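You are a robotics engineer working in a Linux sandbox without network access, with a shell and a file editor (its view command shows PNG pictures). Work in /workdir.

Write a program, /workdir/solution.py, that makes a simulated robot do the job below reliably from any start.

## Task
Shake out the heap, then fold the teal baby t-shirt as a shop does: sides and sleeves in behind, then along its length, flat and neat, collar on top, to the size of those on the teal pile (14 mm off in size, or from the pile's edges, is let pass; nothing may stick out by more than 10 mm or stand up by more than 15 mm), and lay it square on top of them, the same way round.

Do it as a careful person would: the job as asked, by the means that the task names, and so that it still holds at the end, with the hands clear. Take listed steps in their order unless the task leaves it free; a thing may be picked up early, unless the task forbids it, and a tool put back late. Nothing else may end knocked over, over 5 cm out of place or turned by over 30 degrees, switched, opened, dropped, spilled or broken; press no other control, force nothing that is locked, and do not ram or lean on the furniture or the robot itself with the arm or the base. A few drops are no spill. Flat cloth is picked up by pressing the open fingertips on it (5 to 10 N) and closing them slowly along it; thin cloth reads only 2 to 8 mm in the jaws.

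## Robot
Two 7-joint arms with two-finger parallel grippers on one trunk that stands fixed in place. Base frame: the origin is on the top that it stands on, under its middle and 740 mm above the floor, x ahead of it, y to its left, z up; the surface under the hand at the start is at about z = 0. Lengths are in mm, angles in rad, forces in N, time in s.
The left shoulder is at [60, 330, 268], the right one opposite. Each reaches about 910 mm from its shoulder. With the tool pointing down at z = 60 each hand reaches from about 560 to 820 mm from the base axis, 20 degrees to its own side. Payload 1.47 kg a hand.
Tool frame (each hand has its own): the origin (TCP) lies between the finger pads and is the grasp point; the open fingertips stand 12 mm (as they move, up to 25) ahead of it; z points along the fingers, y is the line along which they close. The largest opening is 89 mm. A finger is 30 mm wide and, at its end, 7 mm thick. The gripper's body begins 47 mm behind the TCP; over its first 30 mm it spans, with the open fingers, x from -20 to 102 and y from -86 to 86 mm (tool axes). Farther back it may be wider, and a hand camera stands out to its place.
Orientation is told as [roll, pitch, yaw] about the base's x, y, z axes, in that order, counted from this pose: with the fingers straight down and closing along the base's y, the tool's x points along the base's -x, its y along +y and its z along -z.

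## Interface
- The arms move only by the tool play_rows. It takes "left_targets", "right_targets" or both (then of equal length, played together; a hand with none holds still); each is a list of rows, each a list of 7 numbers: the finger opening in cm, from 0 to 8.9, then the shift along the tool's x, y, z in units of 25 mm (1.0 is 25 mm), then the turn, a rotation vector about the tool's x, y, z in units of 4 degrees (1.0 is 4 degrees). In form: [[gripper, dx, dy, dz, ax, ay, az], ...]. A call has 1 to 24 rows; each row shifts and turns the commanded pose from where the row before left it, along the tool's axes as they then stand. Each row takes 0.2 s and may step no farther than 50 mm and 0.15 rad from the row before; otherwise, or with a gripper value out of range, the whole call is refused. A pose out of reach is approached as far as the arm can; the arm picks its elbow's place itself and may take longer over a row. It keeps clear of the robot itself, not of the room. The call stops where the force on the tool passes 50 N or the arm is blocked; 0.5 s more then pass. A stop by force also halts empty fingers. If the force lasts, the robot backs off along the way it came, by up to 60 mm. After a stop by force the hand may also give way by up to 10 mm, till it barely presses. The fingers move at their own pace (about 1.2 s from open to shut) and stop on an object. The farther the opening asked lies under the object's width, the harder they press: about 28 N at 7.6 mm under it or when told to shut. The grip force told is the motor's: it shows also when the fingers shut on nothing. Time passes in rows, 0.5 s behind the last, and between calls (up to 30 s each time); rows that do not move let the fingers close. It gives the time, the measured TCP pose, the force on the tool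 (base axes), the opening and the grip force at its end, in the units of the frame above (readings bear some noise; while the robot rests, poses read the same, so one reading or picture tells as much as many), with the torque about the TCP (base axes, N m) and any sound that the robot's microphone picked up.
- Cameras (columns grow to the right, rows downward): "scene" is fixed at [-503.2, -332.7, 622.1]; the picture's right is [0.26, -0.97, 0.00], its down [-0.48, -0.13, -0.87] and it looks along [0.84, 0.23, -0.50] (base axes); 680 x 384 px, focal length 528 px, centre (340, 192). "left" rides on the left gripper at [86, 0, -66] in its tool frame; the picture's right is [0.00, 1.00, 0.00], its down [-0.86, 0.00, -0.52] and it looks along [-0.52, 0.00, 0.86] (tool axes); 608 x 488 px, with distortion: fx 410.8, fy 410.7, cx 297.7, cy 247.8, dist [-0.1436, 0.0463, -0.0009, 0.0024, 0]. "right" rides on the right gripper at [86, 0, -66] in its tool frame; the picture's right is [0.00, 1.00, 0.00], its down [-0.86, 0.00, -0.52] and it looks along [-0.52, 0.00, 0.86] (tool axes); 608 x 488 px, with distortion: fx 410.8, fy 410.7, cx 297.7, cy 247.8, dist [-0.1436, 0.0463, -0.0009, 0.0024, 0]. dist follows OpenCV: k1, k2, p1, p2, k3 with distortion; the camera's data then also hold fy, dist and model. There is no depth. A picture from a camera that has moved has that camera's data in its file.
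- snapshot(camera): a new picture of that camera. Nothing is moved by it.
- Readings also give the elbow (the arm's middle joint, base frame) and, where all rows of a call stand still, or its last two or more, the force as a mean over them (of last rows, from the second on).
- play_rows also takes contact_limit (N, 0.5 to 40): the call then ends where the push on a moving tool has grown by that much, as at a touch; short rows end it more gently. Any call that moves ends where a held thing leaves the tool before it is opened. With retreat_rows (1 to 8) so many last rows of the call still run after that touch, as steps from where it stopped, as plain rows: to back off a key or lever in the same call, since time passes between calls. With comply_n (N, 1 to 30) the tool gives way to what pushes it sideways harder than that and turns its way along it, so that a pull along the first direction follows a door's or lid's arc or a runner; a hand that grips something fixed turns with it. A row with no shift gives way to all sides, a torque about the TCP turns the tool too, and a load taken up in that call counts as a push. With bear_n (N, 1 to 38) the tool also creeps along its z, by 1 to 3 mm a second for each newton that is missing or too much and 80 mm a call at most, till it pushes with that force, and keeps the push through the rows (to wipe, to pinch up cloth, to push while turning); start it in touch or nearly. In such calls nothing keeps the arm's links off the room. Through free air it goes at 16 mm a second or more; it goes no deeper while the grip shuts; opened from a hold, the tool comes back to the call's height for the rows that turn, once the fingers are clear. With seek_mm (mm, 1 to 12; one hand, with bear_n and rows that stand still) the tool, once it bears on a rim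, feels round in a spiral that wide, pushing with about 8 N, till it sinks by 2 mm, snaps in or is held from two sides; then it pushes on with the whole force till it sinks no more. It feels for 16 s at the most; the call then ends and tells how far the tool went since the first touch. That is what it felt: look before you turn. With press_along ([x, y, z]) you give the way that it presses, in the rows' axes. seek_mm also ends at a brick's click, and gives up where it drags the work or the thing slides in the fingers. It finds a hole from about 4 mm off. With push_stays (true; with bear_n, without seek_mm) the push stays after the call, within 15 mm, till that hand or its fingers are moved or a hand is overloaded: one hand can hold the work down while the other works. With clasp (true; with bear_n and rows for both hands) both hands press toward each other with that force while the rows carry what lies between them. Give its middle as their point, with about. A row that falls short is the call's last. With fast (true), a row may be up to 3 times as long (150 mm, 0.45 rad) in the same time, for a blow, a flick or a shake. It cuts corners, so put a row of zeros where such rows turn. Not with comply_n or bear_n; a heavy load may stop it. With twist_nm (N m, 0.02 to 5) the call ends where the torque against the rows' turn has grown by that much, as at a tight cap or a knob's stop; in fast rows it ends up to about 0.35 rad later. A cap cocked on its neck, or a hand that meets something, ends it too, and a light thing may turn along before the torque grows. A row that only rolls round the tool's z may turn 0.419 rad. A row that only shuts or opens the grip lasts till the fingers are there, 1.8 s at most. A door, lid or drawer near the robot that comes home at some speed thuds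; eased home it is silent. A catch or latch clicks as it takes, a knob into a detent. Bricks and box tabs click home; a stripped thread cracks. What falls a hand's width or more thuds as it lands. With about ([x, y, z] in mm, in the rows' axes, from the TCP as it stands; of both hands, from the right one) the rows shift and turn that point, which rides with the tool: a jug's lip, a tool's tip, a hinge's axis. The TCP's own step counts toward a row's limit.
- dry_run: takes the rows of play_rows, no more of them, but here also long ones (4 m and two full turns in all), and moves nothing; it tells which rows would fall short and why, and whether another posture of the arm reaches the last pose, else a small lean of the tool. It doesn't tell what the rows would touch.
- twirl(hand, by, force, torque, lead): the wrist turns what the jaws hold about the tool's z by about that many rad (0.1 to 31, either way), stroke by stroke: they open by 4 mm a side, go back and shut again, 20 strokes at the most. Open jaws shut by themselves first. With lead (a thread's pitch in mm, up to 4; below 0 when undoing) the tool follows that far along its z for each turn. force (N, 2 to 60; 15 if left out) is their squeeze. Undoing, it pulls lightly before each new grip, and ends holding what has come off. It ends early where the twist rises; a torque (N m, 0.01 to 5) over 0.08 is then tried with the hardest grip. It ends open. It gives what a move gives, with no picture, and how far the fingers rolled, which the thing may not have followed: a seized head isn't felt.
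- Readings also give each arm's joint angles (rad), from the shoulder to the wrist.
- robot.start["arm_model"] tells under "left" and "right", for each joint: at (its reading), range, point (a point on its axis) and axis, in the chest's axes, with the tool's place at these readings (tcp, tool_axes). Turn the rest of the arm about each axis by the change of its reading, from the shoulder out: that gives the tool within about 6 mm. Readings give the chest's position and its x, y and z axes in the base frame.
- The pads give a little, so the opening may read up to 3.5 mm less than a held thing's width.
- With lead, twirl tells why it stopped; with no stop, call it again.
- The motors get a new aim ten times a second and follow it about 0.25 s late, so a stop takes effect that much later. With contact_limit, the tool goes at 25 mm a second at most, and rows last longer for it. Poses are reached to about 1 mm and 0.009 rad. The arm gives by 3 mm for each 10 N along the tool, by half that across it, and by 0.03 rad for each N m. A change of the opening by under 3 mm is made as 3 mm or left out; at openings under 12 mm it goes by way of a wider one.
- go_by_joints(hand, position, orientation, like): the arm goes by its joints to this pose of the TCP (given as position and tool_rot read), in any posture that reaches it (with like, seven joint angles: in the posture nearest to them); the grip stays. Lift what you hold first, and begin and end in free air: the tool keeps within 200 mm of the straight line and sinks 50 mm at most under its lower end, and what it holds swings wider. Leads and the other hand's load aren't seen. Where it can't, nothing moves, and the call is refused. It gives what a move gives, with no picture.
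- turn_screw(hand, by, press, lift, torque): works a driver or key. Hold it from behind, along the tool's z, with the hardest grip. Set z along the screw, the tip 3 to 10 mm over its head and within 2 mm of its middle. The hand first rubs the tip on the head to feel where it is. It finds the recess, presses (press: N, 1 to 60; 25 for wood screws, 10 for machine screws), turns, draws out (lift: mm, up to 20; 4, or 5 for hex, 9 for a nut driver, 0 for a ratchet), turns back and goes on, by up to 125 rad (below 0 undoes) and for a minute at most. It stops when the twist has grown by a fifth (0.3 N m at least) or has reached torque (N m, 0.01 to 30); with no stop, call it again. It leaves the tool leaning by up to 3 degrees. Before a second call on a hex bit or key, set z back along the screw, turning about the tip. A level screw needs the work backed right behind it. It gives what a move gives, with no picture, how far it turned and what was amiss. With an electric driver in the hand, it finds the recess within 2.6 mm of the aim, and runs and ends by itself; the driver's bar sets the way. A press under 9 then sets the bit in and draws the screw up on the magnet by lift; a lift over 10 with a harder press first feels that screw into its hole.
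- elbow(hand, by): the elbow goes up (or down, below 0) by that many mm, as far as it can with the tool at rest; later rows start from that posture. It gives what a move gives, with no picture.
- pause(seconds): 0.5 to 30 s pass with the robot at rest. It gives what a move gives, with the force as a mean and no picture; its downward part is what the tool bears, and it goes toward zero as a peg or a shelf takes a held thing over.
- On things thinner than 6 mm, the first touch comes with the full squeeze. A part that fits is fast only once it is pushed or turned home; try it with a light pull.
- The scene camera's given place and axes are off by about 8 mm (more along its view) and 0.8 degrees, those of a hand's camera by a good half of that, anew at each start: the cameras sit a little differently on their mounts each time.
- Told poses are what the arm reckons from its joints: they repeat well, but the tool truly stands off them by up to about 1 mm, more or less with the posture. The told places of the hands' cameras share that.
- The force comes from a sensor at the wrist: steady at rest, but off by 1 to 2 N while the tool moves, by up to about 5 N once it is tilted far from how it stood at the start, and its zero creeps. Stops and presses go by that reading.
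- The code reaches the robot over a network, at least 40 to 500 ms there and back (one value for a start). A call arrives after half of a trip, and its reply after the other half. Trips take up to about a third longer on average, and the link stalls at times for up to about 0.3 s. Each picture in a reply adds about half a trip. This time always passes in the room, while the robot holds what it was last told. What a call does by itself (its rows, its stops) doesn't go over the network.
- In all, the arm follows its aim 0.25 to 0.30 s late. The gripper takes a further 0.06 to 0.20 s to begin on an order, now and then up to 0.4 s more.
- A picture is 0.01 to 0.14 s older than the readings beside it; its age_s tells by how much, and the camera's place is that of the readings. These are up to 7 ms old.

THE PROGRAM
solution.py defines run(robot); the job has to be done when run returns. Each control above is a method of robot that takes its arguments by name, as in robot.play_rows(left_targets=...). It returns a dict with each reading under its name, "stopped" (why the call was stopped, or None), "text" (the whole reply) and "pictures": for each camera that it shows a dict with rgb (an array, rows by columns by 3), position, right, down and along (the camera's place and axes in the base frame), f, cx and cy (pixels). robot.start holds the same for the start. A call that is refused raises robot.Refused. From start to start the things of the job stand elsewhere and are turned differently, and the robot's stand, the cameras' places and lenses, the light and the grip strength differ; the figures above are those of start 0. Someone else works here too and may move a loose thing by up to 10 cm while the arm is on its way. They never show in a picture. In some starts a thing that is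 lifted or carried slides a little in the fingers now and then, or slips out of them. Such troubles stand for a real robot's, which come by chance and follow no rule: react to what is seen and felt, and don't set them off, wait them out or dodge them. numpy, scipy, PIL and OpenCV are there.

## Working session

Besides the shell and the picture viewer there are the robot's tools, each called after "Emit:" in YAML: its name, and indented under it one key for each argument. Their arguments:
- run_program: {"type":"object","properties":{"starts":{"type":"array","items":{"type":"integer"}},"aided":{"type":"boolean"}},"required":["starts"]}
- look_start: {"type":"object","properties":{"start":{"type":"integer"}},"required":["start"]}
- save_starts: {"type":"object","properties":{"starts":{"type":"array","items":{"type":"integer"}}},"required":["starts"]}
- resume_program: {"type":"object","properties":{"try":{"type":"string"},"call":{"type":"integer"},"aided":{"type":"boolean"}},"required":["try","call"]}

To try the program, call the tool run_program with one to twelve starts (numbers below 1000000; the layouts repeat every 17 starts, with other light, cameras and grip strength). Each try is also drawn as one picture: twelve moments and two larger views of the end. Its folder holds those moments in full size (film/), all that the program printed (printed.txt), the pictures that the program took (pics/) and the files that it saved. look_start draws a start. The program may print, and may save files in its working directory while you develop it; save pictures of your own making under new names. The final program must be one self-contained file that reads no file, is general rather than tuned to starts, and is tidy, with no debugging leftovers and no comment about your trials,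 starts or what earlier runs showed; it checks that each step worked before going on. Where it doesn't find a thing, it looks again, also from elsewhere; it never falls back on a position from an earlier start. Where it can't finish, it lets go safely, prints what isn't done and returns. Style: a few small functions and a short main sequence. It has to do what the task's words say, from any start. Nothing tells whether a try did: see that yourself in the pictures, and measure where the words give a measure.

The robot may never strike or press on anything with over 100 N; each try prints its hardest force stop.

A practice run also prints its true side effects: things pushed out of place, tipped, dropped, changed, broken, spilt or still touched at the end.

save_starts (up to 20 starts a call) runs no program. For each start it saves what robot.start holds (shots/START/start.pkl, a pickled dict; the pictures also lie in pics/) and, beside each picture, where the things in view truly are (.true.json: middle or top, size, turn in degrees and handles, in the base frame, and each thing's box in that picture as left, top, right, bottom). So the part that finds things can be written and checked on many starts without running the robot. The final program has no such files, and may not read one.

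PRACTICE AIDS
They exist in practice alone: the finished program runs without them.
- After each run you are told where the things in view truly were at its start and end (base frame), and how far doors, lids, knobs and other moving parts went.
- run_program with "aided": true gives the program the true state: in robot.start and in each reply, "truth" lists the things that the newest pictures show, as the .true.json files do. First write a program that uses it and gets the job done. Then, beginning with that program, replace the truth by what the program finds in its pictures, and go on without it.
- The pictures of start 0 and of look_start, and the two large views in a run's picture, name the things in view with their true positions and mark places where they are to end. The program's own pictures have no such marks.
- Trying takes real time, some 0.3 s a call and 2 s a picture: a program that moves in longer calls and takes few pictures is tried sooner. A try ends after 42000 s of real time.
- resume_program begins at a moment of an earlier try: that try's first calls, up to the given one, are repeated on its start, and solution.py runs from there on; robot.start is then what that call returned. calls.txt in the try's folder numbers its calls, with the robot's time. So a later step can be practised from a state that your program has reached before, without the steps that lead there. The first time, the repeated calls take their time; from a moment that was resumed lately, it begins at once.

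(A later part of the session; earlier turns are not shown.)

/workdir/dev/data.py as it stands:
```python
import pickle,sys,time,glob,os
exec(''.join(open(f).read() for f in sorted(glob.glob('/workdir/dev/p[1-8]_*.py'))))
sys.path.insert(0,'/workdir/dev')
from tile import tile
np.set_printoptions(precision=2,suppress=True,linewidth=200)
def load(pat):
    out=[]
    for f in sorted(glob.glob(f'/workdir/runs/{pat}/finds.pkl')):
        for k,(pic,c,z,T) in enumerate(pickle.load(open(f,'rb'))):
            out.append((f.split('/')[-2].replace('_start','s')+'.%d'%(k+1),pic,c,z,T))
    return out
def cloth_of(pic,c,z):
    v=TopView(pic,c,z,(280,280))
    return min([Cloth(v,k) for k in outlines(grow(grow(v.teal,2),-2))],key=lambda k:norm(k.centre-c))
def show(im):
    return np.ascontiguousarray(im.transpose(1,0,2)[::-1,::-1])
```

Emit:
run_program:
  starts: [306,309,310,311,313,315,317,318,319,320,321,322]
  aided: true

```text
start 306: the program ran to its end; ended at 863 s after 379 calls; force stops 0; side effects: none; picture: runs/036_start306/film.png
truly, at the start (base frame, mm): teal baby t-shirt middle [133.0, -106.0, 32.0], its own corners (two of the hem, then the upper outer ends) [[86.0, -142.0, 2.0], [119.0, -129.0, 2.0], [216.0, -157.0, 5.0], [98.0, -33.0, 6.0]], the middle of its top edge [217.0, -61.0, 8.0], 23% lying open; purple washcloth middle [469.0, -359.0, 28.0], its own corners [[479.0, -351.0, 11.0], [563.0, -323.0, 19.0], [568.0, -302.0, 27.0], [359.0, -298.0, 27.0]], 25% lying open; small wicker basket middle [463.0, -350.0, 35.0], turned -90.0 degrees; box leaflet middle [537.0, 180.0, 133.0], turned -90.0 degrees; folded baby t-shirt middle [245.0, -573.0, 30.0], turned -99.0 degrees; folded baby t-shirt middle [253.0, -578.0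, 10.0], turned -101.0 degrees; filler leaflet middle [537.0, -670.0, 133.0], turned -90.0 degrees
truly, at the end (base frame, mm): teal baby t-shirt middle [272.0, 3.0, 3.0], its own corners (two of the hem, then the upper outer ends) [[89.0, -122.0, 2.0], [104.0, 140.0, 8.0], [369.0, 200.0, 8.0], [348.0, -204.0, 5.0]], the middle of its top edge [416.0, -6.0, 2.0], 96% lying open; folded baby t-shirt middle [245.0, -573.0, 30.0], turned -99.0 degrees; folded baby t-shirt middle [253.0, -578.0, 10.0], turned -101.0 degrees; purple washcloth middle [469.0, -359.0, 28.0], its own corners [[479.0, -351.0, 11.0], [563.0, -323.0, 19.0], [568.0, -302.0, 27.0], [359.0, -298.0, 27.0]], 25% lying open; small wicker basket middle [463.0, -350.0, 35.0], turned -90.0 degrees; filler leaflet middle [537.0, -670.0, 133.0], turned -90.0 degrees
t 861.8 real 5117

start 309: the program ran to its end; ended at 900 s after 390 calls; force stops 0; side effects: none; picture: runs/036_start309/film.png
truly, at the start (base frame, mm): teal baby t-shirt middle [133.0, -106.0, 32.0], its own corners (two of the hem, then the upper outer ends) [[86.0, -142.0, 2.0], [119.0, -129.0, 2.0], [216.0, -157.0, 5.0], [98.0, -33.0, 6.0]], the middle of its top edge [217.0, -61.0, 8.0], 23% lying open; purple washcloth middle [469.0, -359.0, 28.0], its own corners [[479.0, -351.0, 11.0], [563.0, -323.0, 19.0], [568.0, -302.0, 27.0], [359.0, -298.0, 27.0]], 25% lying open; small wicker basket middle [463.0, -350.0, 35.0], turned -90.0 degrees; box leaflet middle [537.0, 180.0, 133.0], turned -90.0 degrees; filler leaflet middle [537.0, -670.0, 133.0], turned -90.0 degrees; folded baby t-shirt middle [178.0, -530.0, 30.0], turned -107.0 degrees; folded baby t-shirt middle [186.0, -537.0, 10.0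], turned -109.0 degrees
truly, at the end (base frame, mm): teal baby t-shirt middle [271.0, 6.0, 5.0], its own corners (two of the hem, then the upper outer ends) [[94.0, -126.0, 4.0], [98.0, 125.0, 11.0], [320.0, 156.0, 1.0], [309.0, -138.0, 2.0]], the middle of its top edge [423.0, 5.0, 2.0], 90% lying open; folded baby t-shirt middle [178.0, -530.0, 30.0], turned -107.0 degrees; folded baby t-shirt middle [186.0, -537.0, 10.0], turned -109.0 degrees; purple washcloth middle [469.0, -359.0, 28.0], its own corners [[479.0, -351.0, 11.0], [563.0, -323.0, 19.0], [568.0, -302.0, 26.0], [359.0, -299.0, 27.0]], 25% lying open; small wicker basket middle [463.0, -350.0, 35.0], turned -90.0 degrees; filler leaflet middle [537.0, -670.0, 133.0], turned -90.0 degrees
t 898.6 real 5137

start 310: the program ran to its end; ended at 989 s after 462 calls; force stops 0; side effects: none; picture: runs/036_start310/film.png
truly, at the start (base frame, mm): teal baby t-shirt middle [133.0, -106.0, 32.0], its own corners (two of the hem, then the upper outer ends) [[86.0, -142.0, 2.0], [119.0, -129.0, 2.0], [216.0, -157.0, 5.0], [98.0, -33.0, 6.0]], the middle of its top edge [217.0, -61.0, 8.0], 23% lying open; purple washcloth middle [469.0, -359.0, 28.0], its own corners [[479.0, -351.0, 11.0], [563.0, -323.0, 19.0], [568.0, -302.0, 27.0], [359.0, -298.0, 27.0]], 25% lying open; filler leaflet middle [537.0, -670.0, 133.0], turned -90.0 degrees; small wicker basket middle [463.0, -350.0, 35.0], turned -90.0 degrees; folded baby t-shirt middle [218.0, -594.0, 30.0], turned -111.0 degrees; folded baby t-shirt middle [226.0, -598.0, 10.0], turned -113.0 degrees; box leaflet middle [537.0, 180.0, 133.0], turned -90.0 degrees
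truly, at the end (base frame, mm): teal baby t-shirt middle [212.0, -586.0, 51.0], its own corners (two of the hem, then the upper outer ends) [[310.0, -583.0, 61.0], [274.0, -652.0, 59.0], [200.0, -629.0, 49.0], [217.0, -542.0, 49.0]], the middle of its top edge [282.0, -609.0, 48.0], 28% lying open; folded baby t-shirt middle [218.0, -594.0, 30.0], turned -111.0 degrees; folded baby t-shirt middle [226.0, -598.0, 10.0], turned -113.0 degrees; filler leaflet middle [537.0, -670.0, 133.0], turned -90.0 degrees
t 988.2 real 5465

start 311: the program ran to its end; ended at 521 s after 249 calls; force stops 0; side effects: none; picture: runs/036_start311/film.png
truly, at the start (base frame, mm): teal baby t-shirt middle [133.0, -106.0, 32.0], its own corners (two of the hem, then the upper outer ends) [[86.0, -141.0, 2.0], [119.0, -129.0, 2.0], [216.0, -157.0, 5.0], [98.0, -33.0, 6.0]], the middle of its top edge [217.0, -61.0, 8.0], 23% lying open; filler leaflet middle [537.0, -670.0, 133.0], turned -90.0 degrees; purple washcloth middle [469.0, -359.0, 28.0], its own corners [[479.0, -351.0, 11.0], [563.0, -323.0, 19.0], [568.0, -302.0, 27.0], [359.0, -298.0, 27.0]], 25% lying open; small wicker basket middle [463.0, -350.0, 35.0], turned -90.0 degrees; folded baby t-shirt middle [179.0, -545.0, 30.0], turned -118.0 degrees; box leaflet middle [537.0, 180.0, 133.0], turned -90.0 degrees; folded baby t-shirt middle [187.0, -547.0, 10.0], turned -120.0 degrees
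truly, at the end (base frame, mm): teal baby t-shirt middle [171.0, -547.0, 50.0], its own corners (two of the hem, then the upper outer ends) [[263.0, -557.0, 57.0], [233.0, -620.0, 52.0], [202.0, -520.0, 50.0], [163.0, -577.0, 54.0]], the middle of its top edge [239.0, -578.0, 53.0], 29% lying open; folded baby t-shirt middle [179.0, -545.0, 30.0], turned -118.0 degrees; folded baby t-shirt middle [187.0, -547.0, 10.0], turned -120.0 degrees
t 519.7 real 2600

start 313: the program ran to its end; ended at 945 s after 430 calls; force stops 0; side effects: none; picture: runs/036_start313/film.png
truly, at the start (base frame, mm): teal baby t-shirt middle [133.0, -106.0, 32.0], its own corners (two of the hem, then the upper outer ends) [[86.0, -141.0, 2.0], [119.0, -129.0, 2.0], [216.0, -157.0, 5.0], [98.0, -33.0, 6.0]], the middle of its top edge [217.0, -61.0, 8.0], 23% lying open; folded baby t-shirt middle [167.0, -495.0, 30.0], turned -109.0 degrees; folded baby t-shirt middle [175.0, -500.0, 10.0], turned -112.0 degrees; purple washcloth middle [469.0, -359.0, 28.0], its own corners [[479.0, -351.0, 11.0], [563.0, -323.0, 19.0], [568.0, -302.0, 27.0], [359.0, -298.0, 27.0]], 25% lying open; box leaflet middle [537.0, 180.0, 133.0], turned -90.0 degrees; filler leaflet middle [537.0, -670.0, 133.0], turned -90.0 degrees; small wicker basket middle [463.0, -350.0, 35.0], turned -90.0 degrees
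truly, at the end (base frame, mm): teal baby t-shirt middle [159.0, -492.0, 51.0], its own corners (two of the hem, then the upper outer ends) [[252.0, -479.0, 50.0], [227.0, -543.0, 49.0], [126.0, -556.0, 47.0], [150.0, -514.0, 57.0]], the middle of its top edge [233.0, -517.0, 46.0], 28% lying open; folded baby t-shirt middle [166.0, -498.0, 30.0], turned -110.0 degrees; folded baby t-shirt middle [175.0, -500.0, 10.0], turned -112.0 degrees; purple washcloth middle [469.0, -359.0, 28.0], its own corners [[479.0, -351.0, 11.0], [563.0, -323.0, 19.0], [568.0, -302.0, 27.0], [359.0, -298.0, 27.0]], 25% lying open; small wicker basket middle [463.0, -350.0, 35.0], turned -90.0 degrees
t 943.6 real 4946

start 315: the program ran to its end; ended at 824 s after 371 calls; force stops 0; side effects: none; picture: runs/036_start315/film.png
truly, at the start (base frame, mm): teal baby t-shirt middle [133.0, -106.0, 32.0], its own corners (two of the hem, then the upper outer ends) [[86.0, -141.0, 2.0], [119.0, -129.0, 2.0], [216.0, -157.0, 5.0], [98.0, -33.0, 6.0]], the middle of its top edge [217.0, -61.0, 8.0], 23% lying open; filler leaflet middle [537.0, -670.0, 133.0], turned -90.0 degrees; folded baby t-shirt middle [222.0, -595.0, 30.0], turned -64.0 degrees; purple washcloth middle [469.0, -359.0, 28.0], its own corners [[479.0, -351.0, 11.0], [563.0, -323.0, 19.0], [568.0, -302.0, 27.0], [359.0, -298.0, 27.0]], 25% lying open; small wicker basket middle [463.0, -350.0, 35.0], turned -90.0 degrees; folded baby t-shirt middle [227.0, -583.0, 10.0], turned -67.0 degrees; box leaflet middle [537.0, 180.0, 133.0], turned -90.0 degrees
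truly, at the end (base frame, mm): teal baby t-shirt middle [272.0, 0.0, 5.0], its own corners (two of the hem, then the upper outer ends) [[98.0, -128.0, 11.0], [104.0, 122.0, 7.0], [325.0, 140.0, 1.0], [333.0, -158.0, 1.0]], the middle of its top edge [428.0, 1.0, 2.0], 93% lying open; folded baby t-shirt middle [222.0, -595.0, 30.0], turned -64.0 degrees; folded baby t-shirt middle [227.0, -583.0, 10.0], turned -67.0 degrees; purple washcloth middle [469.0, -359.0, 28.0], its own corners [[479.0, -351.0, 11.0], [563.0, -323.0, 19.0], [568.0, -302.0, 27.0], [359.0, -298.0, 27.0]], 25% lying open; small wicker basket middle [463.0, -350.0, 35.0], turned -90.0 degrees; filler leaflet middle [537.0, -670.0, 133.0], turned -90.0 degrees
t 822.1 real 4560

start 317: the program ran to its end; ended at 441 s after 220 calls; force stops 0; side effects: none; picture: runs/036_start317/film.png
truly, at the start (base frame, mm): teal baby t-shirt middle [133.0, -106.0, 32.0], its own corners (two of the hem, then the upper outer ends) [[86.0, -141.0, 2.0], [119.0, -129.0, 2.0], [216.0, -157.0, 5.0], [98.0, -33.0, 6.0]], the middle of its top edge [217.0, -61.0, 8.0], 23% lying open; box leaflet middle [537.0, 180.0, 133.0], turned -90.0 degrees; filler leaflet middle [537.0, -670.0, 133.0], turned -90.0 degrees; purple washcloth middle [469.0, -359.0, 28.0], its own corners [[479.0, -351.0, 11.0], [563.0, -323.0, 19.0], [568.0, -302.0, 27.0], [359.0, -298.0, 27.0]], 25% lying open; small wicker basket middle [463.0, -350.0, 35.0], turned -90.0 degrees; folded baby t-shirt middle [227.0, -591.0, 30.0], turned -102.0 degrees; folded baby t-shirt middle [235.0, -597.0, 10.0], turned -105.0 degrees
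truly, at the end (base frame, mm): teal baby t-shirt middle [219.0, -588.0, 51.0], its own corners (two of the hem, then the upper outer ends) [[313.0, -559.0, 53.0], [294.0, -644.0, 50.0], [205.0, -636.0, 55.0], [230.0, -555.0, 56.0]], the middle of its top edge [291.0, -603.0, 47.0], 30% lying open; folded baby t-shirt middle [227.0, -591.0, 30.0], turned -102.0 degrees; folded baby t-shirt middle [235.0, -597.0, 10.0], turned -105.0 degrees; filler leaflet middle [537.0, -670.0, 133.0], turned -90.0 degrees
t 440.2 real 2502

start 318: the program ran to its end; ended at 1068 s after 451 calls; force stops 0; side effects: none; picture: runs/036_start318/film.png
truly, at the start (base frame, mm): teal baby t-shirt middle [133.0, -106.0, 32.0], its own corners (two of the hem, then the upper outer ends) [[86.0, -142.0, 2.0], [119.0, -129.0, 2.0], [216.0, -157.0, 5.0], [98.0, -33.0, 6.0]], the middle of its top edge [217.0, -61.0, 8.0], 23% lying open; purple washcloth middle [469.0, -359.0, 28.0], its own corners [[479.0, -351.0, 11.0], [563.0, -323.0, 19.0], [568.0, -302.0, 27.0], [359.0, -298.0, 27.0]], 25% lying open; small wicker basket middle [463.0, -350.0, 35.0], turned -90.0 degrees; filler leaflet middle [537.0, -670.0, 133.0], turned -90.0 degrees; folded baby t-shirt middle [193.0, -559.0, 30.0], turned -98.0 degrees; folded baby t-shirt middle [201.0, -564.0, 10.0], turned -101.0 degrees; box leaflet middle [537.0, 180.0, 133.0], turned -90.0 degrees
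truly, at the end (base frame, mm): teal baby t-shirt middle [262.0, 127.0, 20.0], its own corners (two of the hem, then the upper outer ends) [[308.0, 54.0, 2.0], [357.0, 23.0, 12.0], [230.0, 27.0, 3.0], [280.0, 131.0, 11.0]], the middle of its top edge [253.0, 111.0, 12.0], 24% lying open; folded baby t-shirt middle [193.0, -559.0, 30.0], turned -98.0 degrees; folded baby t-shirt middle [201.0, -564.0, 10.0], turned -101.0 degrees; purple washcloth middle [469.0, -359.0, 28.0], its own corners [[479.0, -351.0, 11.0], [563.0, -323.0, 19.0], [568.0, -302.0, 27.0], [359.0, -298.0, 27.0]], 25% lying open; small wicker basket middle [463.0, -350.0, 35.0], turned -90.0 degrees; filler leaflet middle [537.0, -670.0, 133.0], turned -90.0 degrees
t 1066.2 real 6086

start 319: the program ran to its end; ended at 506 s after 246 calls; force stops 0; side effects: none; picture: runs/036_start319/film.png
truly, at the start (base frame, mm): teal baby t-shirt middle [133.0, -106.0, 32.0], its own corners (two of the hem, then the upper outer ends) [[86.0, -142.0, 2.0], [119.0, -129.0, 2.0], [216.0, -157.0, 5.0], [98.0, -33.0, 6.0]], the middle of its top edge [217.0, -61.0, 8.0], 23% lying open; box leaflet middle [537.0, 180.0, 133.0], turned -90.0 degrees; filler leaflet middle [537.0, -670.0, 133.0], turned -90.0 degrees; purple washcloth middle [469.0, -359.0, 28.0], its own corners [[479.0, -351.0, 11.0], [563.0, -323.0, 19.0], [568.0, -302.0, 27.0], [359.0, -298.0, 27.0]], 25% lying open; small wicker basket middle [463.0, -350.0, 35.0], turned -90.0 degrees; folded baby t-shirt middle [126.0, -529.0, 30.0], turned -120.0 degrees; folded baby t-shirt middle [134.0, -530.0, 10.0], turned -122.0 degrees
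truly, at the end (base frame, mm): teal baby t-shirt middle [119.0, -526.0, 51.0], its own corners (two of the hem, then the upper outer ends) [[212.0, -521.0, 54.0], [171.0, -603.0, 52.0], [155.0, -508.0, 50.0], [110.0, -540.0, 53.0]], the middle of its top edge [192.0, -564.0, 53.0], 29% lying open; folded baby t-shirt middle [127.0, -529.0, 30.0], turned -119.0 degrees; folded baby t-shirt middle [134.0, -530.0, 10.0], turned -122.0 degrees
t 504.1 real 2600

start 320: the program ran to its end; ended at 464 s after 222 calls; force stops 0; side effects: none; picture: runs/036_start320/film.png
truly, at the start (base frame, mm): teal baby t-shirt middle [133.0, -106.0, 32.0], its own corners (two of the hem, then the upper outer ends) [[86.0, -142.0, 2.0], [119.0, -129.0, 2.0], [216.0, -157.0, 5.0], [98.0, -33.0, 6.0]], the middle of its top edge [217.0, -61.0, 8.0], 23% lying open; purple washcloth middle [469.0, -359.0, 28.0], its own corners [[479.0, -351.0, 11.0], [563.0, -323.0, 19.0], [568.0, -302.0, 27.0], [359.0, -298.0, 27.0]], 25% lying open; filler leaflet middle [537.0, -670.0, 133.0], turned -90.0 degrees; small wicker basket middle [463.0, -350.0, 35.0], turned -90.0 degrees; box leaflet middle [537.0, 180.0, 133.0], turned -90.0 degrees; folded baby t-shirt middle [212.0, -564.0, 30.0], turned -92.0 degrees; folded baby t-shirt middle [220.0, -564.0, 10.0], turned -94.0 degrees
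truly, at the end (base frame, mm): teal baby t-shirt middle [200.0, -559.0, 51.0], its own corners (two of the hem, then the upper outer ends) [[271.0, -520.0, 54.0], [287.0, -588.0, 55.0], [177.0, -605.0, 49.0], [196.0, -539.0, 50.0]], the middle of its top edge [276.0, -568.0, 51.0], 29% lying open; folded baby t-shirt middle [212.0, -564.0, 30.0], turned -92.0 degrees; folded baby t-shirt middle [220.0, -564.0, 10.0], turned -94.0 degrees; filler leaflet middle [537.0, -670.0, 133.0], turned -90.0 degrees
t 462.3 real 2600

start 321: the program ran to its end; ended at 451 s after 223 calls; force stops 0; side effects: none; picture: runs/036_start321/film.png
truly, at the start (base frame, mm): teal baby t-shirt middle [133.0, -106.0, 32.0], its own corners (two of the hem, then the upper outer ends) [[86.0, -142.0, 2.0], [119.0, -129.0, 2.0], [216.0, -157.0, 5.0], [98.0, -33.0, 6.0]], the middle of its top edge [217.0, -61.0, 8.0], 23% lying open; purple washcloth middle [469.0, -359.0, 28.0], its own corners [[479.0, -351.0, 11.0], [563.0, -323.0, 19.0], [568.0, -302.0, 27.0], [359.0, -298.0, 27.0]], 25% lying open; small wicker basket middle [463.0, -350.0, 35.0], turned -90.0 degrees; filler leaflet middle [537.0, -670.0, 133.0], turned -90.0 degrees; folded baby t-shirt middle [201.0, -534.0, 30.0], turned -89.0 degrees; box leaflet middle [537.0, 180.0, 133.0], turned -90.0 degrees; folded baby t-shirt middle [209.0, -531.0, 10.0], turned -92.0 degrees
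truly, at the end (base frame, mm): teal baby t-shirt middle [190.0, -532.0, 50.0], its own corners (two of the hem, then the upper outer ends) [[270.0, -489.0, 56.0], [276.0, -580.0, 52.0], [200.0, -507.0, 48.0], [206.0, -565.0, 53.0]], the middle of its top edge [263.0, -522.0, 48.0], 29% lying open; folded baby t-shirt middle [201.0, -534.0, 30.0], turned -89.0 degrees; folded baby t-shirt middle [209.0, -531.0, 10.0], turned -92.0 degrees
t 449.5 real 2383

start 322: the program ran to its end; ended at 1032 s after 466 calls; force stops 0; side effects: none; picture: runs/036_start322/film.png
truly, at the start (base frame, mm): teal baby t-shirt middle [133.0, -106.0, 32.0], its own corners (two of the hem, then the upper outer ends) [[86.0, -142.0, 2.0], [119.0, -129.0, 2.0], [216.0, -157.0, 5.0], [98.0, -33.0, 6.0]], the middle of its top edge [217.0, -61.0, 8.0], 23% lying open; purple washcloth middle [469.0, -359.0, 28.0], its own corners [[479.0, -351.0, 11.0], [563.0, -323.0, 19.0], [568.0, -302.0, 27.0], [359.0, -298.0, 27.0]], 25% lying open; filler leaflet middle [537.0, -670.0, 133.0], turned -90.0 degrees; small wicker basket middle [463.0, -350.0, 35.0], turned -90.0 degrees; folded baby t-shirt middle [233.0, -581.0, 30.0], turned -53.0 degrees; folded baby t-shirt middle [235.0, -574.0, 10.0], turned -56.0 degrees; box leaflet middle [537.0, 180.0, 133.0], turned -90.0 degrees
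truly, at the end (base frame, mm): teal baby t-shirt middle [221.0, 19.0, 9.0], its own corners (two of the hem, then the upper outer ends) [[144.0, -136.0, 9.0], [215.0, 76.0, 10.0], [197.0, 146.0, 25.0], [340.0, -114.0, 13.0]], the middle of its top edge [304.0, 81.0, 21.0], 61% lying open; folded baby t-shirt middle [233.0, -581.0, 30.0], turned -53.0 degrees; folded baby t-shirt middle [235.0, -574.0, 10.0], turned -56.0 degrees; purple washcloth middle [469.0, -359.0, 28.0], its own corners [[479.0, -351.0, 11.0], [563.0, -323.0, 19.0], [568.0, -302.0, 27.0], [359.0, -298.0, 27.0]], 25% lying open; small wicker basket middle [463.0, -350.0, 35.0], turned -90.0 degrees; filler leaflet middle [537.0, -670.0, 133.0], turned -90.0 degrees
t 1030.8 real 5700
```

```bash
cd /workdir; for s in 306 309 310 311 313 315 317 318 319 320 321 322; do echo "== $s"; awk '/^  mv t=/{split($2,a,"=");t=a[2]} /^(WAY|FLAT|UNDO|SWEEP|DONE)/{printf "%s; ", $0} /SETBACK/{printf "[%s t=%s]\n", substr($0,1,90), t} /^(staged|collar|ON PILE|hem at|strip)/{printf "\n   %s ", substr($0,1,75)}' runs/036_start$s/log.txt; echo; done
```

```text
== 306
WAY one tip; WAY two tips; WAY collar; FLAT; 
   strip [341. 154.] [107.  34.] [[-78, 75], [-79, 77], [-79, 79], [-78, 78],  
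   strip [340. 154.] [62. 41.] [[-79, 74], [-80, 77], [-79, 79], [-79, 78], [- 
   hem at [37. -7.] [97. 29.] 
   staged [12.  5.] bee 164.0 
   collar 0.82 
   collar 0.82 [ROUND SETBACK the hem sticks out from under the collar t=296.6]
UNDO; WAY one tip; WAY two tips; WAY across; WAY one tip; WAY two tips; WAY across; WAY across; WAY across; WAY one tip; WAY two tips; WAY one tip; WAY two tips; WAY across; WAY collar; FLAT; 
== 309
WAY one tip; WAY two tips; WAY collar; [  SETBACK there is no cloth in the jaws t=140.6]
WAY collar; FLAT; 
   strip [345. 152.] [116. -18.] [[-71, 73], [-73, 75], [-75, 76], [-75, 76],  
   strip [346. 151.] [ 64. -19.] [[-70, 75], [-71, 77], [-74, 77], [-75, 76],  [ROUND SETBACK there is no cloth in the jaws t=290.5]
UNDO; WAY one tip; WAY two tips; WAY across; WAY across; WAY across; WAY collar; WAY one tip; WAY two tips; WAY one tip; WAY two tips; WAY one tip; WAY two tips; WAY across; WAY collar; WAY hem; FLAT; 
== 310
WAY one tip; WAY two tips; WAY collar; WAY hem; FLAT; 
   strip [349. 144.] [89.  5.] [[-73, 72], [-74, 72], [-73, 74], [-73, 72], [- 
   strip [350. 143.] [63.  5.] [[-74, 72], [-73, 73], [-73, 73], [-72, 73], [- 
   hem at [48. -0.] [110.   5.] 
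   staged [ -6. -15.] bee 142.0 
   collar 0.79 
   collar 0.79 [ROUND SETBACK the folded shirt is not of the pile's size t=318.9]
UNDO; WAY two tips; WAY across; WAY across; WAY across; WAY one tip; WAY two tips; WAY hem; WAY hem; WAY one tip; WAY two tips; WAY hem; FLAT; 
   strip [345. 149.] [88.  7.] [[-79, 71], [-77, 74], [-76, 76], [-75, 75], [- 
   strip [347. 149.] [61.  8.] [[-77, 71], [-76, 75], [-76, 76], [-75, 75], [- 
   hem at [46.  2.] [107.   9.] 
   staged [-4. -9.] bee 145.0 
   collar 0.74 
   collar 0.74 
   ON PILE [ 1. -8.] -1 0.81 beyond [-0.  4. -4.  1.] 
   ON PILE [-1. -0.] 1 0.81 beyond [-0.  5. -3. -9.] 
   ON PILE [-1. -1.] 1 0.8 beyond [-0.  5. -3. -9.] DONE; 
== 311
WAY one tip; WAY two tips; WAY collar; FLAT; 
   strip [350. 149.] [ 97. -24.] [[-69, 74], [-73, 75], [-74, 75], [-75, 74],  
   strip [348. 149.] [ 61. -28.] [[-69, 75], [-73, 76], [-74, 76], [-75, 75],  
   hem at [40.  1.] [101. -25.] 
   staged [ -7. -10.] bee 145.0 
   collar 0.79 
   collar 0.79 
   ON PILE [-1. -7.] 1 0.83 beyond [-6. -5. -2.  4.] 
   ON PILE [ 0. -2.] 2 0.83 beyond [-6.  1. -3. -0.] 
   ON PILE [ 4. -6.] 3 0.83 beyond [-2. -3. -5.  4.] DONE; 
== 313
WAY one tip; WAY two tips; WAY collar; FLAT; 
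   strip [345. 151.] [89. -2.] [[-66, 75], [-69, 77], [-73, 77], [-75, 76], [- 
   strip [346. 150.] [60. -1.] [[-67, 74], [-70, 76], [-73, 77], [-75, 76], [- 
   hem at [45. -2.] [105.  -4.] 
   staged [-13.  -2.] bee 135.0 
   collar 0.61 SWEEP; 
   staged [-14.   2.] bee 132.0 
   collar 0.79 
   collar 0.79 [ROUND SETBACK the folded shirt is not of the pile's size t=376.2]
UNDO; WAY two tips; [  SETBACK stopped in row 6 (left hand): the held thing left the tool; the commanded pose i t=486.5]
[  SETBACK stopped in row 6 (left hand): the held thing left the tool; the commanded pose i t=488.2]
WAY one tip; WAY one tip; WAY two tips; WAY collar; WAY hem; WAY hem; FLAT; 
   strip [341. 149.] [79. 11.] [[-72, 71], [-73, 73], [-74, 74], [-75, 75], [- 
   hem at [49.  1.] [129.   9.] 
   staged [ -9. -11.] bee 138.0 
   collar 0.79 
   collar 0.79 
   ON PILE [ -2. -10.] -3 0.67 beyond [-6.  3. -1. -1.] 
   ON PILE [-1. -0.] 1 0.79 beyond [-6.  3. -1. -3.] 
   ON PILE [-1. -0.] 2 0.77 beyond [-6.  4. -1. -3.] DONE; 
== 315
WAY one tip; WAY two tips; WAY collar; WAY hem; FLAT; 
   strip [347. 147.] [87. -3.] [[-74, 70], [-76, 72], [-77, 73], [-74, 73], [- 
   strip [349. 147.] [61. -5.] [[-74, 71], [-77, 73], [-77, 74], [-74, 74], [- 
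   hem at [48. -6.] [109.  -9.] 
   staged [-5. -4.] bee 136.0 
   collar 0.82 
   collar 0.82 
   ON PILE [-4. -3.] 4 0.9 beyond [-5. 11.  3. -5.] 
   ON PILE [-1.  3.] 1 0.84 beyond [-5. 12. -0. -5.] 
   ON PILE [-3.  2.] 2 0.92 beyond [-6. 14.  0. -5.] [ROUND SETBACK the shirt does not lie square on the pile t=507.9]
UNDO; WAY two tips; WAY across; WAY across; WAY collar; WAY two tips; WAY hem; FLAT; 
== 317
WAY one tip; WAY two tips; WAY collar; WAY hem; FLAT; 
   strip [344. 147.] [86. 16.] [[-73, 67], [-74, 71], [-73, 74], [-74, 74], [- 
   strip [346. 148.] [60. 18.] [[-73, 68], [-74, 71], [-73, 73], [-73, 74], [- 
   hem at [45.  0.] [105.  16.] 
   staged [ -1. -12.] bee 145.0 
   collar 0.8 
   collar 0.8 
   ON PILE [ 1. -7.] 2 0.76 beyond [-4. 10.  0.  5.] 
   ON PILE [-1. -1.] 0 0.83 beyond [-4. 10.  0. -0.] 
   ON PILE [-2. -0.] 2 0.8 beyond [-4.  9.  1. -0.] DONE; 
== 318
WAY one tip; WAY two tips; WAY collar; FLAT; 
   strip [337. 152.] [78. -2.] [[-72, 74], [-74, 76], [-76, 78], [-77, 76], [- 
   hem at [44. -2.] [122.  -4.] 
   staged [-10.  -9.] bee 136.0 
   collar 0.66 SWEEP; 
   staged [-14.  -8.] bee 126.0 
   collar 0.72 
   collar 0.72 [ROUND SETBACK the folded shirt is not of the pile's size t=312.6]
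UNDO; WAY two tips; WAY across; WAY across; WAY across; WAY one tip; WAY two tips; WAY across; WAY across; WAY hem; WAY hem; WAY one tip; WAY two tips; WAY across; WAY across; WAY collar; WAY hem; [ROUND SETBACK the shirt would not spread out flat t=962.1]
UNDO; 
== 319
WAY one tip; WAY two tips; WAY collar; WAY hem; FLAT; 
   strip [347. 156.] [86.  2.] [[-79, 77], [-80, 76], [-79, 77], [-78, 78], [- 
   strip [348. 156.] [61.  2.] [[-78, 78], [-79, 79], [-79, 80], [-79, 78], [- 
   hem at [48. -1.] [109.  -0.] 
   staged [-14.  -5.] bee 134.0 
   collar 0.58 SWEEP; 
   staged [-10.  -5.] bee 133.0 
   collar 0.76 
   collar 0.76 
   ON PILE [-1. -9.] 0 0.82 beyond [-3.  2. -1.  6.] 
   ON PILE [ 2. -2.] 1 0.84 beyond [-2.  3. -2. -2.] 
   ON PILE [-1. -4.] 2 0.85 beyond [-2.  3. -0. -0.] DONE; 
== 320
WAY one tip; WAY two tips; WAY collar; WAY hem; FLAT; 
   strip [344. 150.] [93.  2.] [[-69, 74], [-71, 76], [-74, 75], [-76, 76], [- 
   strip [347. 149.] [63.  3.] [[-69, 76], [-71, 78], [-74, 77], [-76, 75], [- 
   hem at [49.  6.] [113.   8.] 
   staged [  0. -10.] bee 146.0 
   collar 0.77 
   collar 0.77 
   ON PILE [-4. -6.] 3 0.69 beyond [-5.  9.  5. -4.] 
   ON PILE [-2.  1.] 2 0.89 beyond [-5.  9.  4. -8.] 
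   ON PILE [-4.  1.] 2 0.87 beyond [-5.  9.  4. -8.] DONE; 
== 321
WAY one tip; WAY two tips; WAY collar; FLAT; 
   strip [347. 150.] [95. -4.] [[-72, 74], [-73, 77], [-75, 77], [-76, 76], [- 
   strip [347. 150.] [63. -6.] [[-72, 75], [-73, 77], [-74, 77], [-75, 76], [- 
   hem at [43. -1.] [106.  -5.] 
   staged [-2. -5.] bee 151.0 
   collar 0.79 
   collar 0.79 
   ON PILE [ 1. -6.] -1 0.88 beyond [-8.  2. -3.  5.] 
   ON PILE [-0.  1.] 1 0.91 beyond [-7.  5. -2.  2.] 
   ON PILE [1. 2.] 2 0.9 beyond [-7.  8. -1. -1.] DONE; 
== 322
WAY one tip; WAY two tips; WAY collar; FLAT; 
   strip [343. 151.] [89. -5.] [[-71, 75], [-75, 75], [-76, 76], [-76, 76], [- 
   strip [345. 151.] [63. -5.] [[-71, 76], [-74, 76], [-77, 77], [-76, 76], [- 
   hem at [41.  1.] [104.  -5.] 
   staged [ 6. -2.] bee 161.0 
   collar 0.76 
   collar 0.76 [ROUND SETBACK the hem sticks out from under the collar t=295.8]
UNDO; WAY two tips; WAY across; WAY across; WAY hem; WAY hem; WAY one tip; WAY two tips; WAY hem; WAY hem; FLAT; 
   strip [343. 151.] [83. 10.] [[-71, 74], [-75, 76], [-77, 76], [-76, 77], [- 
   hem at [44. -2.] [127.   9.] 
   staged [ 3. -4.] bee 156.0 
   collar 0.83 
   collar 0.83 [ROUND SETBACK the hem sticks out from under the collar t=809.4]
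UNDO; WAY two tips; WAY across; WAY across; WAY across; 
```

```bash
cd /workdir; cat dev/pair.py dev/redo.py; python3 dev/pair.py 036
```

```text
# pair.py RUN [starts]: staged packet (in own frame) next to first on-pile picture, both 2 px/mm, with the pile rectangle
exec(open('/workdir/dev/data.py').read())
run=sys.argv[1]
starts=sys.argv[2:] or sorted((d.split('start')[1] for d in glob.glob(f'/workdir/runs/{run}_start*')),key=int)
ims=[]
def shot(pic,f,z,label):
    im=TopView(pic,f.origin,z,(200,200)); rgb=im.rgb[...,::-1].copy()
    m=np.c_[-f.side/1.5,-f.along/1.5,f.place([120,120])-im.origin]
    rgb=cv2.warpAffine(rgb,m,(360,360),flags=cv2.WARP_INVERSE_MAP|cv2.INTER_LINEAR)
    cv2.rectangle(rgb,(180-122,180-133),(180+122,180+133),(255,0,255),1)
    cv2.putText(rgb,label,(3,14),0,0.5,(0,0,255),1); ims.append(rgb)
for s in starts:
    d=f'/workdir/runs/{run}_start{s}'
    if not os.path.exists(d+'/finds.pkl'): continue
    F=pickle.load(open(d+'/finds.pkl','rb'))
    k=-1; st=None; got=False
    for l in open(d+'/log.txt'):
        if l.startswith('find'):
            c=np.array(l.split('[')[1].split(']')[0].split(),float)
            k=next(i for i in range(k+1,len(F)) if norm(F[i][1]-c)<1)
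        if l.startswith('staged'): st=k
        if l.startswith('JUDGE') and st is not None:
            pic,c,z,T=F[st]; cl=cloth_of(pic,c,z); f,size=box(cl,print_direction(cl)); shot(pic,f,16,f's{s} staged {size.round()}')
            w=l.split('pile ')[1]; pc=eval(w.split(']')[0]+']'); a=float(w.split(']')[1])
            shot(F[k][0],Frame(pc[:2],direction(a)),58,f's{s} pile'); st=None
tile(ims,'/workdir/tmp/t.png',int(os.environ.get('COLS',4)),1)
# redo.py RUN [starts]: the finds of the spreading stage, labelled with the step chosen
import sys,glob,os,cv2,numpy as np
sys.path.insert(0,'/workdir/dev'); from tile import tile
run=sys.argv[1]; skip=int(os.environ.get('SKIP',1)); C=int(os.environ.get('COLS',9)); S=float(os.environ.get('S',0.4))
starts=sys.argv[2:] or sorted((d.split('start')[1] for d in glob.glob(f'/workdir/runs/{run}_start*')),key=int)
ims=[]
for s in starts:
    d=f'/workdir/runs/{run}_start{s}'; rnd=0; row=[]; last=None; used=None
    def add(n,t):
        im=cv2.resize(cv2.imread(glob.glob(d+'/o%02d_*.png'%n)[0]),None,fx=S,fy=S,interpolation=cv2.INTER_AREA)
        cv2.putText(im,f's{s}.{n} {t}',(3,12),0,0.42,(0,0,255),1); row.append(im)
    for l in open(d+'/log.txt'):
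        if l.startswith('survey'): rnd+=1
        if l.startswith('find'): last=int(l.split()[1])
        if rnd>skip and l.startswith(('WAY','FLAT')) and len(row)<C: add(last,l.split()[-1]); used=last
    if rnd>skip and last and used!=last and len(row)<C: add(last,'end')
    if row: ims+=row+[row[0]*0]*(-len(row)%C)
tile(ims,'/workdir/tmp/t.png',C,1)
```

View /workdir/tmp/t.png

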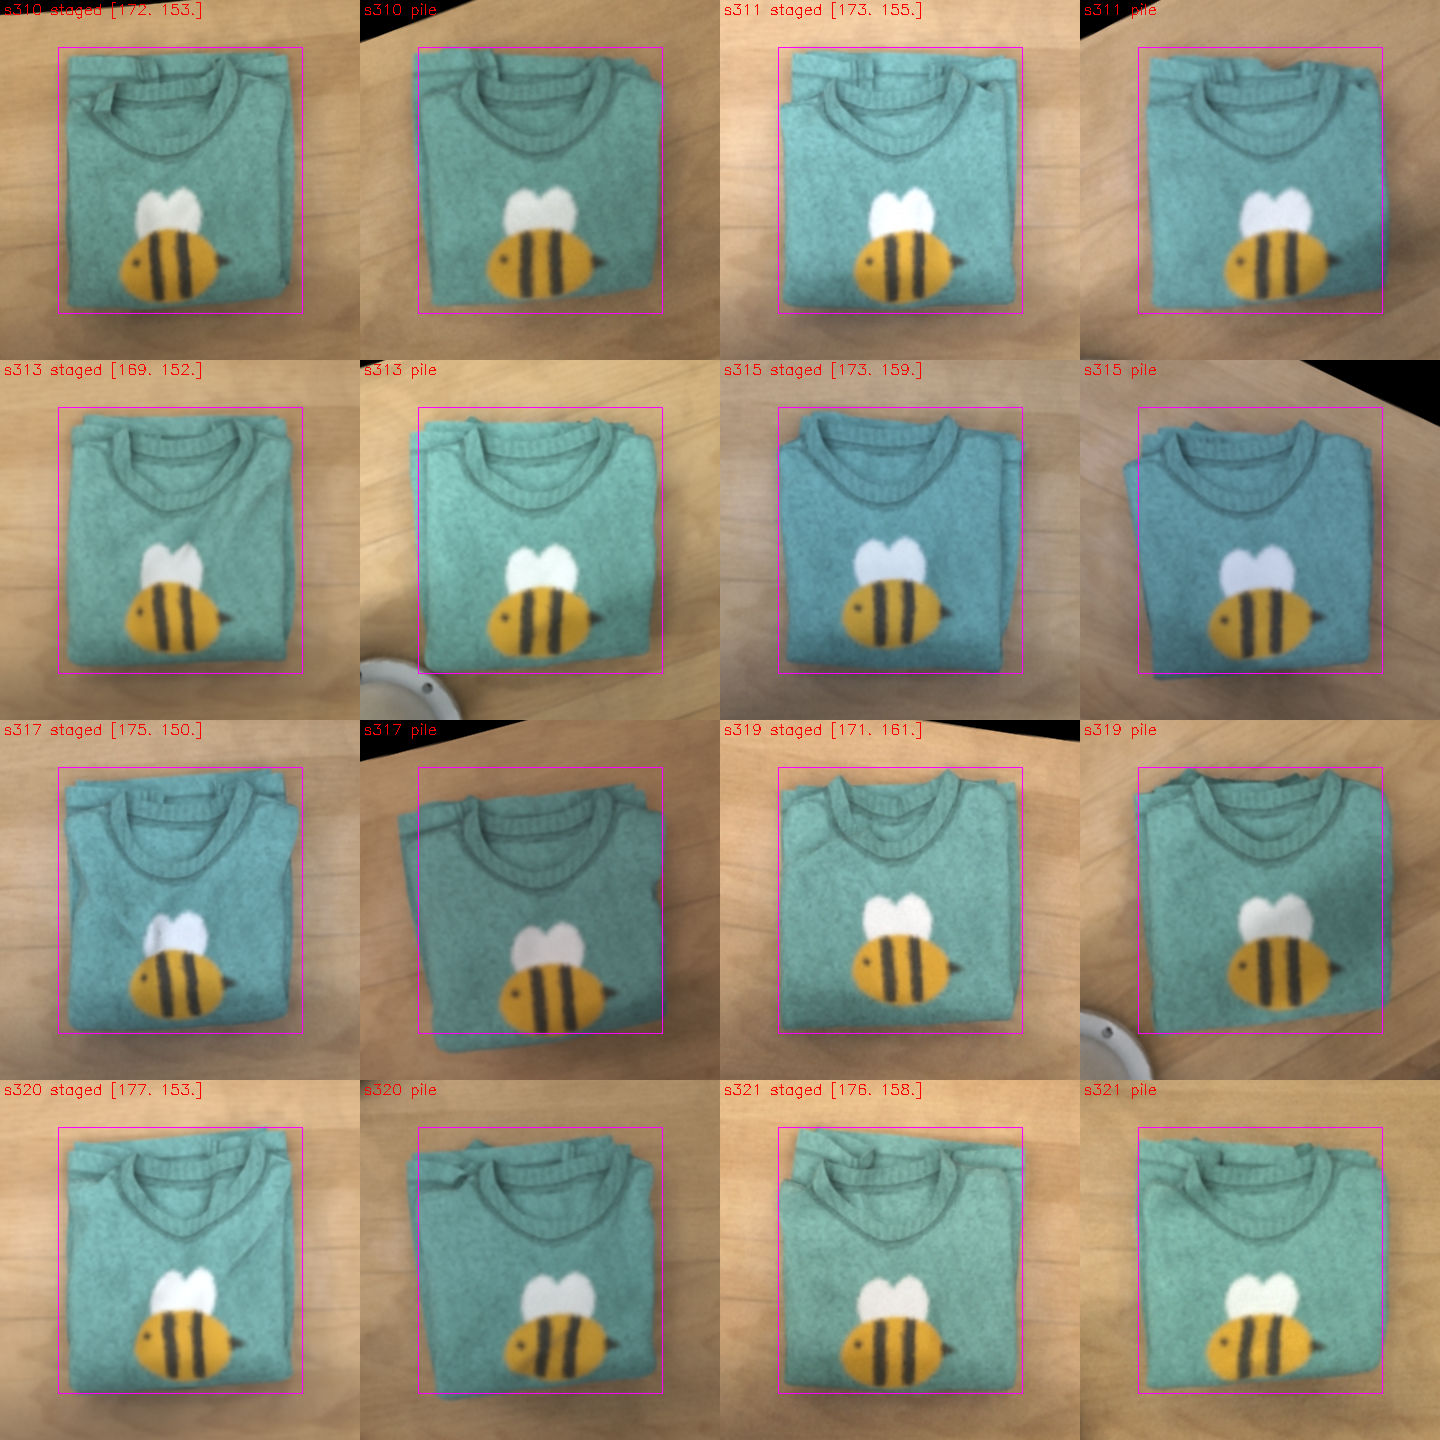

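```bash
cd /workdir; for s in 310 311 313 315 317 319 320 321; do echo "== $s"; grep -E "^(JUDGE|RELIEF)" runs/036_start$s/log.txt | cut -c1-220; done; S=0.33 COLS=11 python3 dev/redo.py 036
```

```text
== 310
JUDGE corners [[-72, -73], [76, -73], [85, 87], [-85, 73]] own [[83, 43], [73, -39], [-3, -50], [-19, 47]] neck [64.  1.] top 34.0 pile [218, -594, 30] -21
JUDGE corners [[-75, -66], [74, -70], [85, 87], [-85, 76]] own [[83, 44], [74, -34], [-5, -38], [-20, 48]] neck [65.  9.] top 32.0 pile [218, -594, 30] -21
RELIEF [14. 22. 28. 32.] [-51. -30.] true 32.0
RELIEF [14. 21. 24. 27.] [-56.  52.] true 29.0
JUDGE corners [[-77, -66], [74, -70], [85, 87], [-85, 76]] own [[82, 43], [73, -34], [-4, -39], [-20, 48]] neck [65.  9.] top 29.0 pile [218, -594, 30] -21
== 311
JUDGE corners [[-72, -81], [74, -75], [82, 75], [-81, 71]] own [[76, 31], [77, -37], [4, 36], [-4, -35]] neck [63. -3.] top 39.0 pile [179, -545, 30] -28
JUDGE corners [[-75, -78], [73, -74], [83, 77], [-82, 73]] own [[76, 34], [78, -37], [5, 38], [-4, -31]] neck [64.  3.] top 38.0 pile [179, -545, 30] -28
RELIEF [16. 26. 33. 38.] [ 57. -54.] true 38.0
RELIEF [16. 24. 32. 34.] [-58.  48.] true 32.0
RELIEF [18. 24. 30. 33.] [-52. -47.] true 31.0
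RELIEF [16. 24. 28. 32.] [ 60. -56.] true 31.0
RELIEF [18. 24. 28. 32.] [ 61. -56.] true 30.0
RELIEF [16. 22. 27. 30.] [-49.  43.] true 26.0
JUDGE corners [[-78, -87], [73, -77], [75, 72], [-91, 64]] own [[71, 29], [76, -40], [-1, 31], [-6, -38]] neck [61. -1.] top 26.0 pile [187, -547, 10] -30
== 313
JUDGE corners [[-76, -70], [79, -63], [75, 92], [-82, 78]] own [[74, 47], [73, -21], [-17, -67], [-8, -26]] neck [69.  3.] top 32.0 pile [166, -498, 30] -20
JUDGE corners [[-78, -68], [79, -63], [75, 92], [-83, 78]] own [[74, 47], [73, -21], [-18, -67], [-9, -21]] neck [70.  4.] top 31.0 pile [166, -498, 30] -20
RELIEF [14. 21. 28. 30.] [-39.  43.] true 31.0
RELIEF [14. 21. 27. 30.] [-12. -33.] true 31.0
RELIEF [15. 22. 27. 30.] [-21. -36.] true 31.0
JUDGE corners [[-78, -68], [79, -63], [75, 92], [-83, 78]] own [[74, 47], [73, -21], [-18, -68], [-10, -21]] neck [69.  5.] top 31.0 pile [166, -498, 30] -20
== 315
JUDGE corners [[-91, 71], [-79, -71], [70, -72], [76, 82]] own [[72, 36], [66, -34], [-5, -60], [2, 15]] neck [69. 13.] top 32.0 pile [222, -595, 30] 26
JUDGE corners [[-88, 75], [-83, -66], [70, -72], [77, 82]] own [[72, 36], [66, -34], [-5, -61], [2, 15]] neck [71. 15.] top 33.0 pile [222, -595, 30] 26
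RELIEF [18. 26. 30. 50.] [-41. -46.] true 33.0
RELIEF [20. 26. 30. 33.] [-43.  60.] true 30.0
RELIEF [21. 26. 28. 32.] [-21. -47.] true 30.0
RELIEF [20. 26. 28. 32.] [-28. -40.] true 28.0
RELIEF [18. 24. 27. 30.] [-18. -46.] true 28.0
JUDGE corners [[-88, 76], [-84, -67], [70, -72], [77, 82]] own [[72, 36], [66, -34], [-7, -61], [2, 15]] neck [70. 15.] top 28.0 pile [222, -595, 30] 26
== 317
JUDGE corners [[-75, -79], [76, -67], [58, 103], [-98, 71]] own [[66, 57], [69, -29], [-16, -46], [-15, 38]] neck [57.  5.] top 34.0 pile [235, -597, 10] -15
JUDGE corners [[-81, -73], [76, -67], [58, 103], [-98, 73]] own [[65, 57], [69, -29], [-18, -45], [-16, 39]] neck [56.  8.] top 33.0 pile [235, -597, 10] -15
RELIEF [12. 21. 28. 32.] [-44.  55.] true 33.0
RELIEF [14. 22. 28. 30.] [ -7. -43.] true 33.0
RELIEF [10. 21. 26. 28.] [-20.  14.] true 32.0
JUDGE corners [[-81, -73], [76, -67], [58, 103], [-99, 73]] own [[66, 57], [69, -30], [-19, -45], [-16, 39]] neck [56.  9.] top 32.0 pile [235, -597, 10] -15
== 319
JUDGE corners [[-72, -83], [72, -81], [72, 85], [-86, 69]] own [[71, 48], [75, -43], [15, 32], [-9, -20]] neck [73. -2.] top 33.0 pile [126, -529, 30] -30
JUDGE corners [[-72, -79], [72, -75], [71, 87], [-86, 73]] own [[72, 51], [76, -40], [16, 35], [-8, -15]] neck [75.  4.] top 31.0 pile [126, -529, 30] -30
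RELIEF [20. 24. 28. 33.] [-44.  58.] true 31.0
RELIEF [21. 24. 27. 30.] [-52. -55.] true 29.0
RELIEF [20. 22. 26. 28.] [ 56. -61.] true 29.0
JUDGE corners [[-79, -79], [70, -79], [70, 84], [-88, 71]] own [[70, 48], [74, -43], [14, 32], [-10, -18]] neck [74.  1.] top 29.0 pile [127, -529, 30] -29
== 320
JUDGE corners [[-91, 69], [-74, -78], [79, -62], [68, 92]] own [[57, 45], [76, -24], [-35, -42], [-19, 20]] neck [63. -7.] top 35.0 pile [212, -564, 30] -2
JUDGE corners [[-91, 72], [-76, -73], [79, -60], [69, 93]] own [[57, 46], [76, -21], [-35, -42], [-16, 24]] neck [65. -3.] top 35.0 pile [212, -564, 30] -2
RELIEF [15. 22. 28. 34.] [-37.  51.] true 35.0
RELIEF [18. 26. 28. 32.] [-59. -49.] true 30.0
RELIEF [15. 22. 26. 27.] [-12.  21.] true 28.0
JUDGE corners [[-92, 73], [-79, -73], [79, -60], [69, 93]] own [[57, 46], [76, -21], [-34, -42], [-17, 24]] neck [64. -2.] top 28.0 pile [212, -564, 30] -2
== 321
JUDGE corners [[-85, 74], [-74, -78], [74, -75], [82, 83]] own [[69, 39], [73, -48], [-1, 24], [2, -37]] neck [62.  2.] top 35.0 pile [201, -534, 30] 1
JUDGE corners [[-87, 78], [-75, -77], [74, -75], [82, 83]] own [[68, 43], [73, -47], [-1, 26], [2, -31]] neck [61. 11.] top 35.0 pile [201, -534, 30] 1
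RELIEF [12. 22. 32. 34.] [-43. -41.] true 35.0
RELIEF [12. 21. 27. 33.] [51. 52.] true 35.0
RELIEF [12. 21. 26. 30.] [-56.  55.] true 29.0
RELIEF [10. 20. 24. 26.] [-50. -45.] true 26.0
JUDGE corners [[-87, 78], [-79, -76], [75, -75], [83, 86]] own [[70, 44], [74, -47], [-1, 27], [4, -31]] neck [62. 11.] top 26.0 pile [201, -534, 30] 1
```

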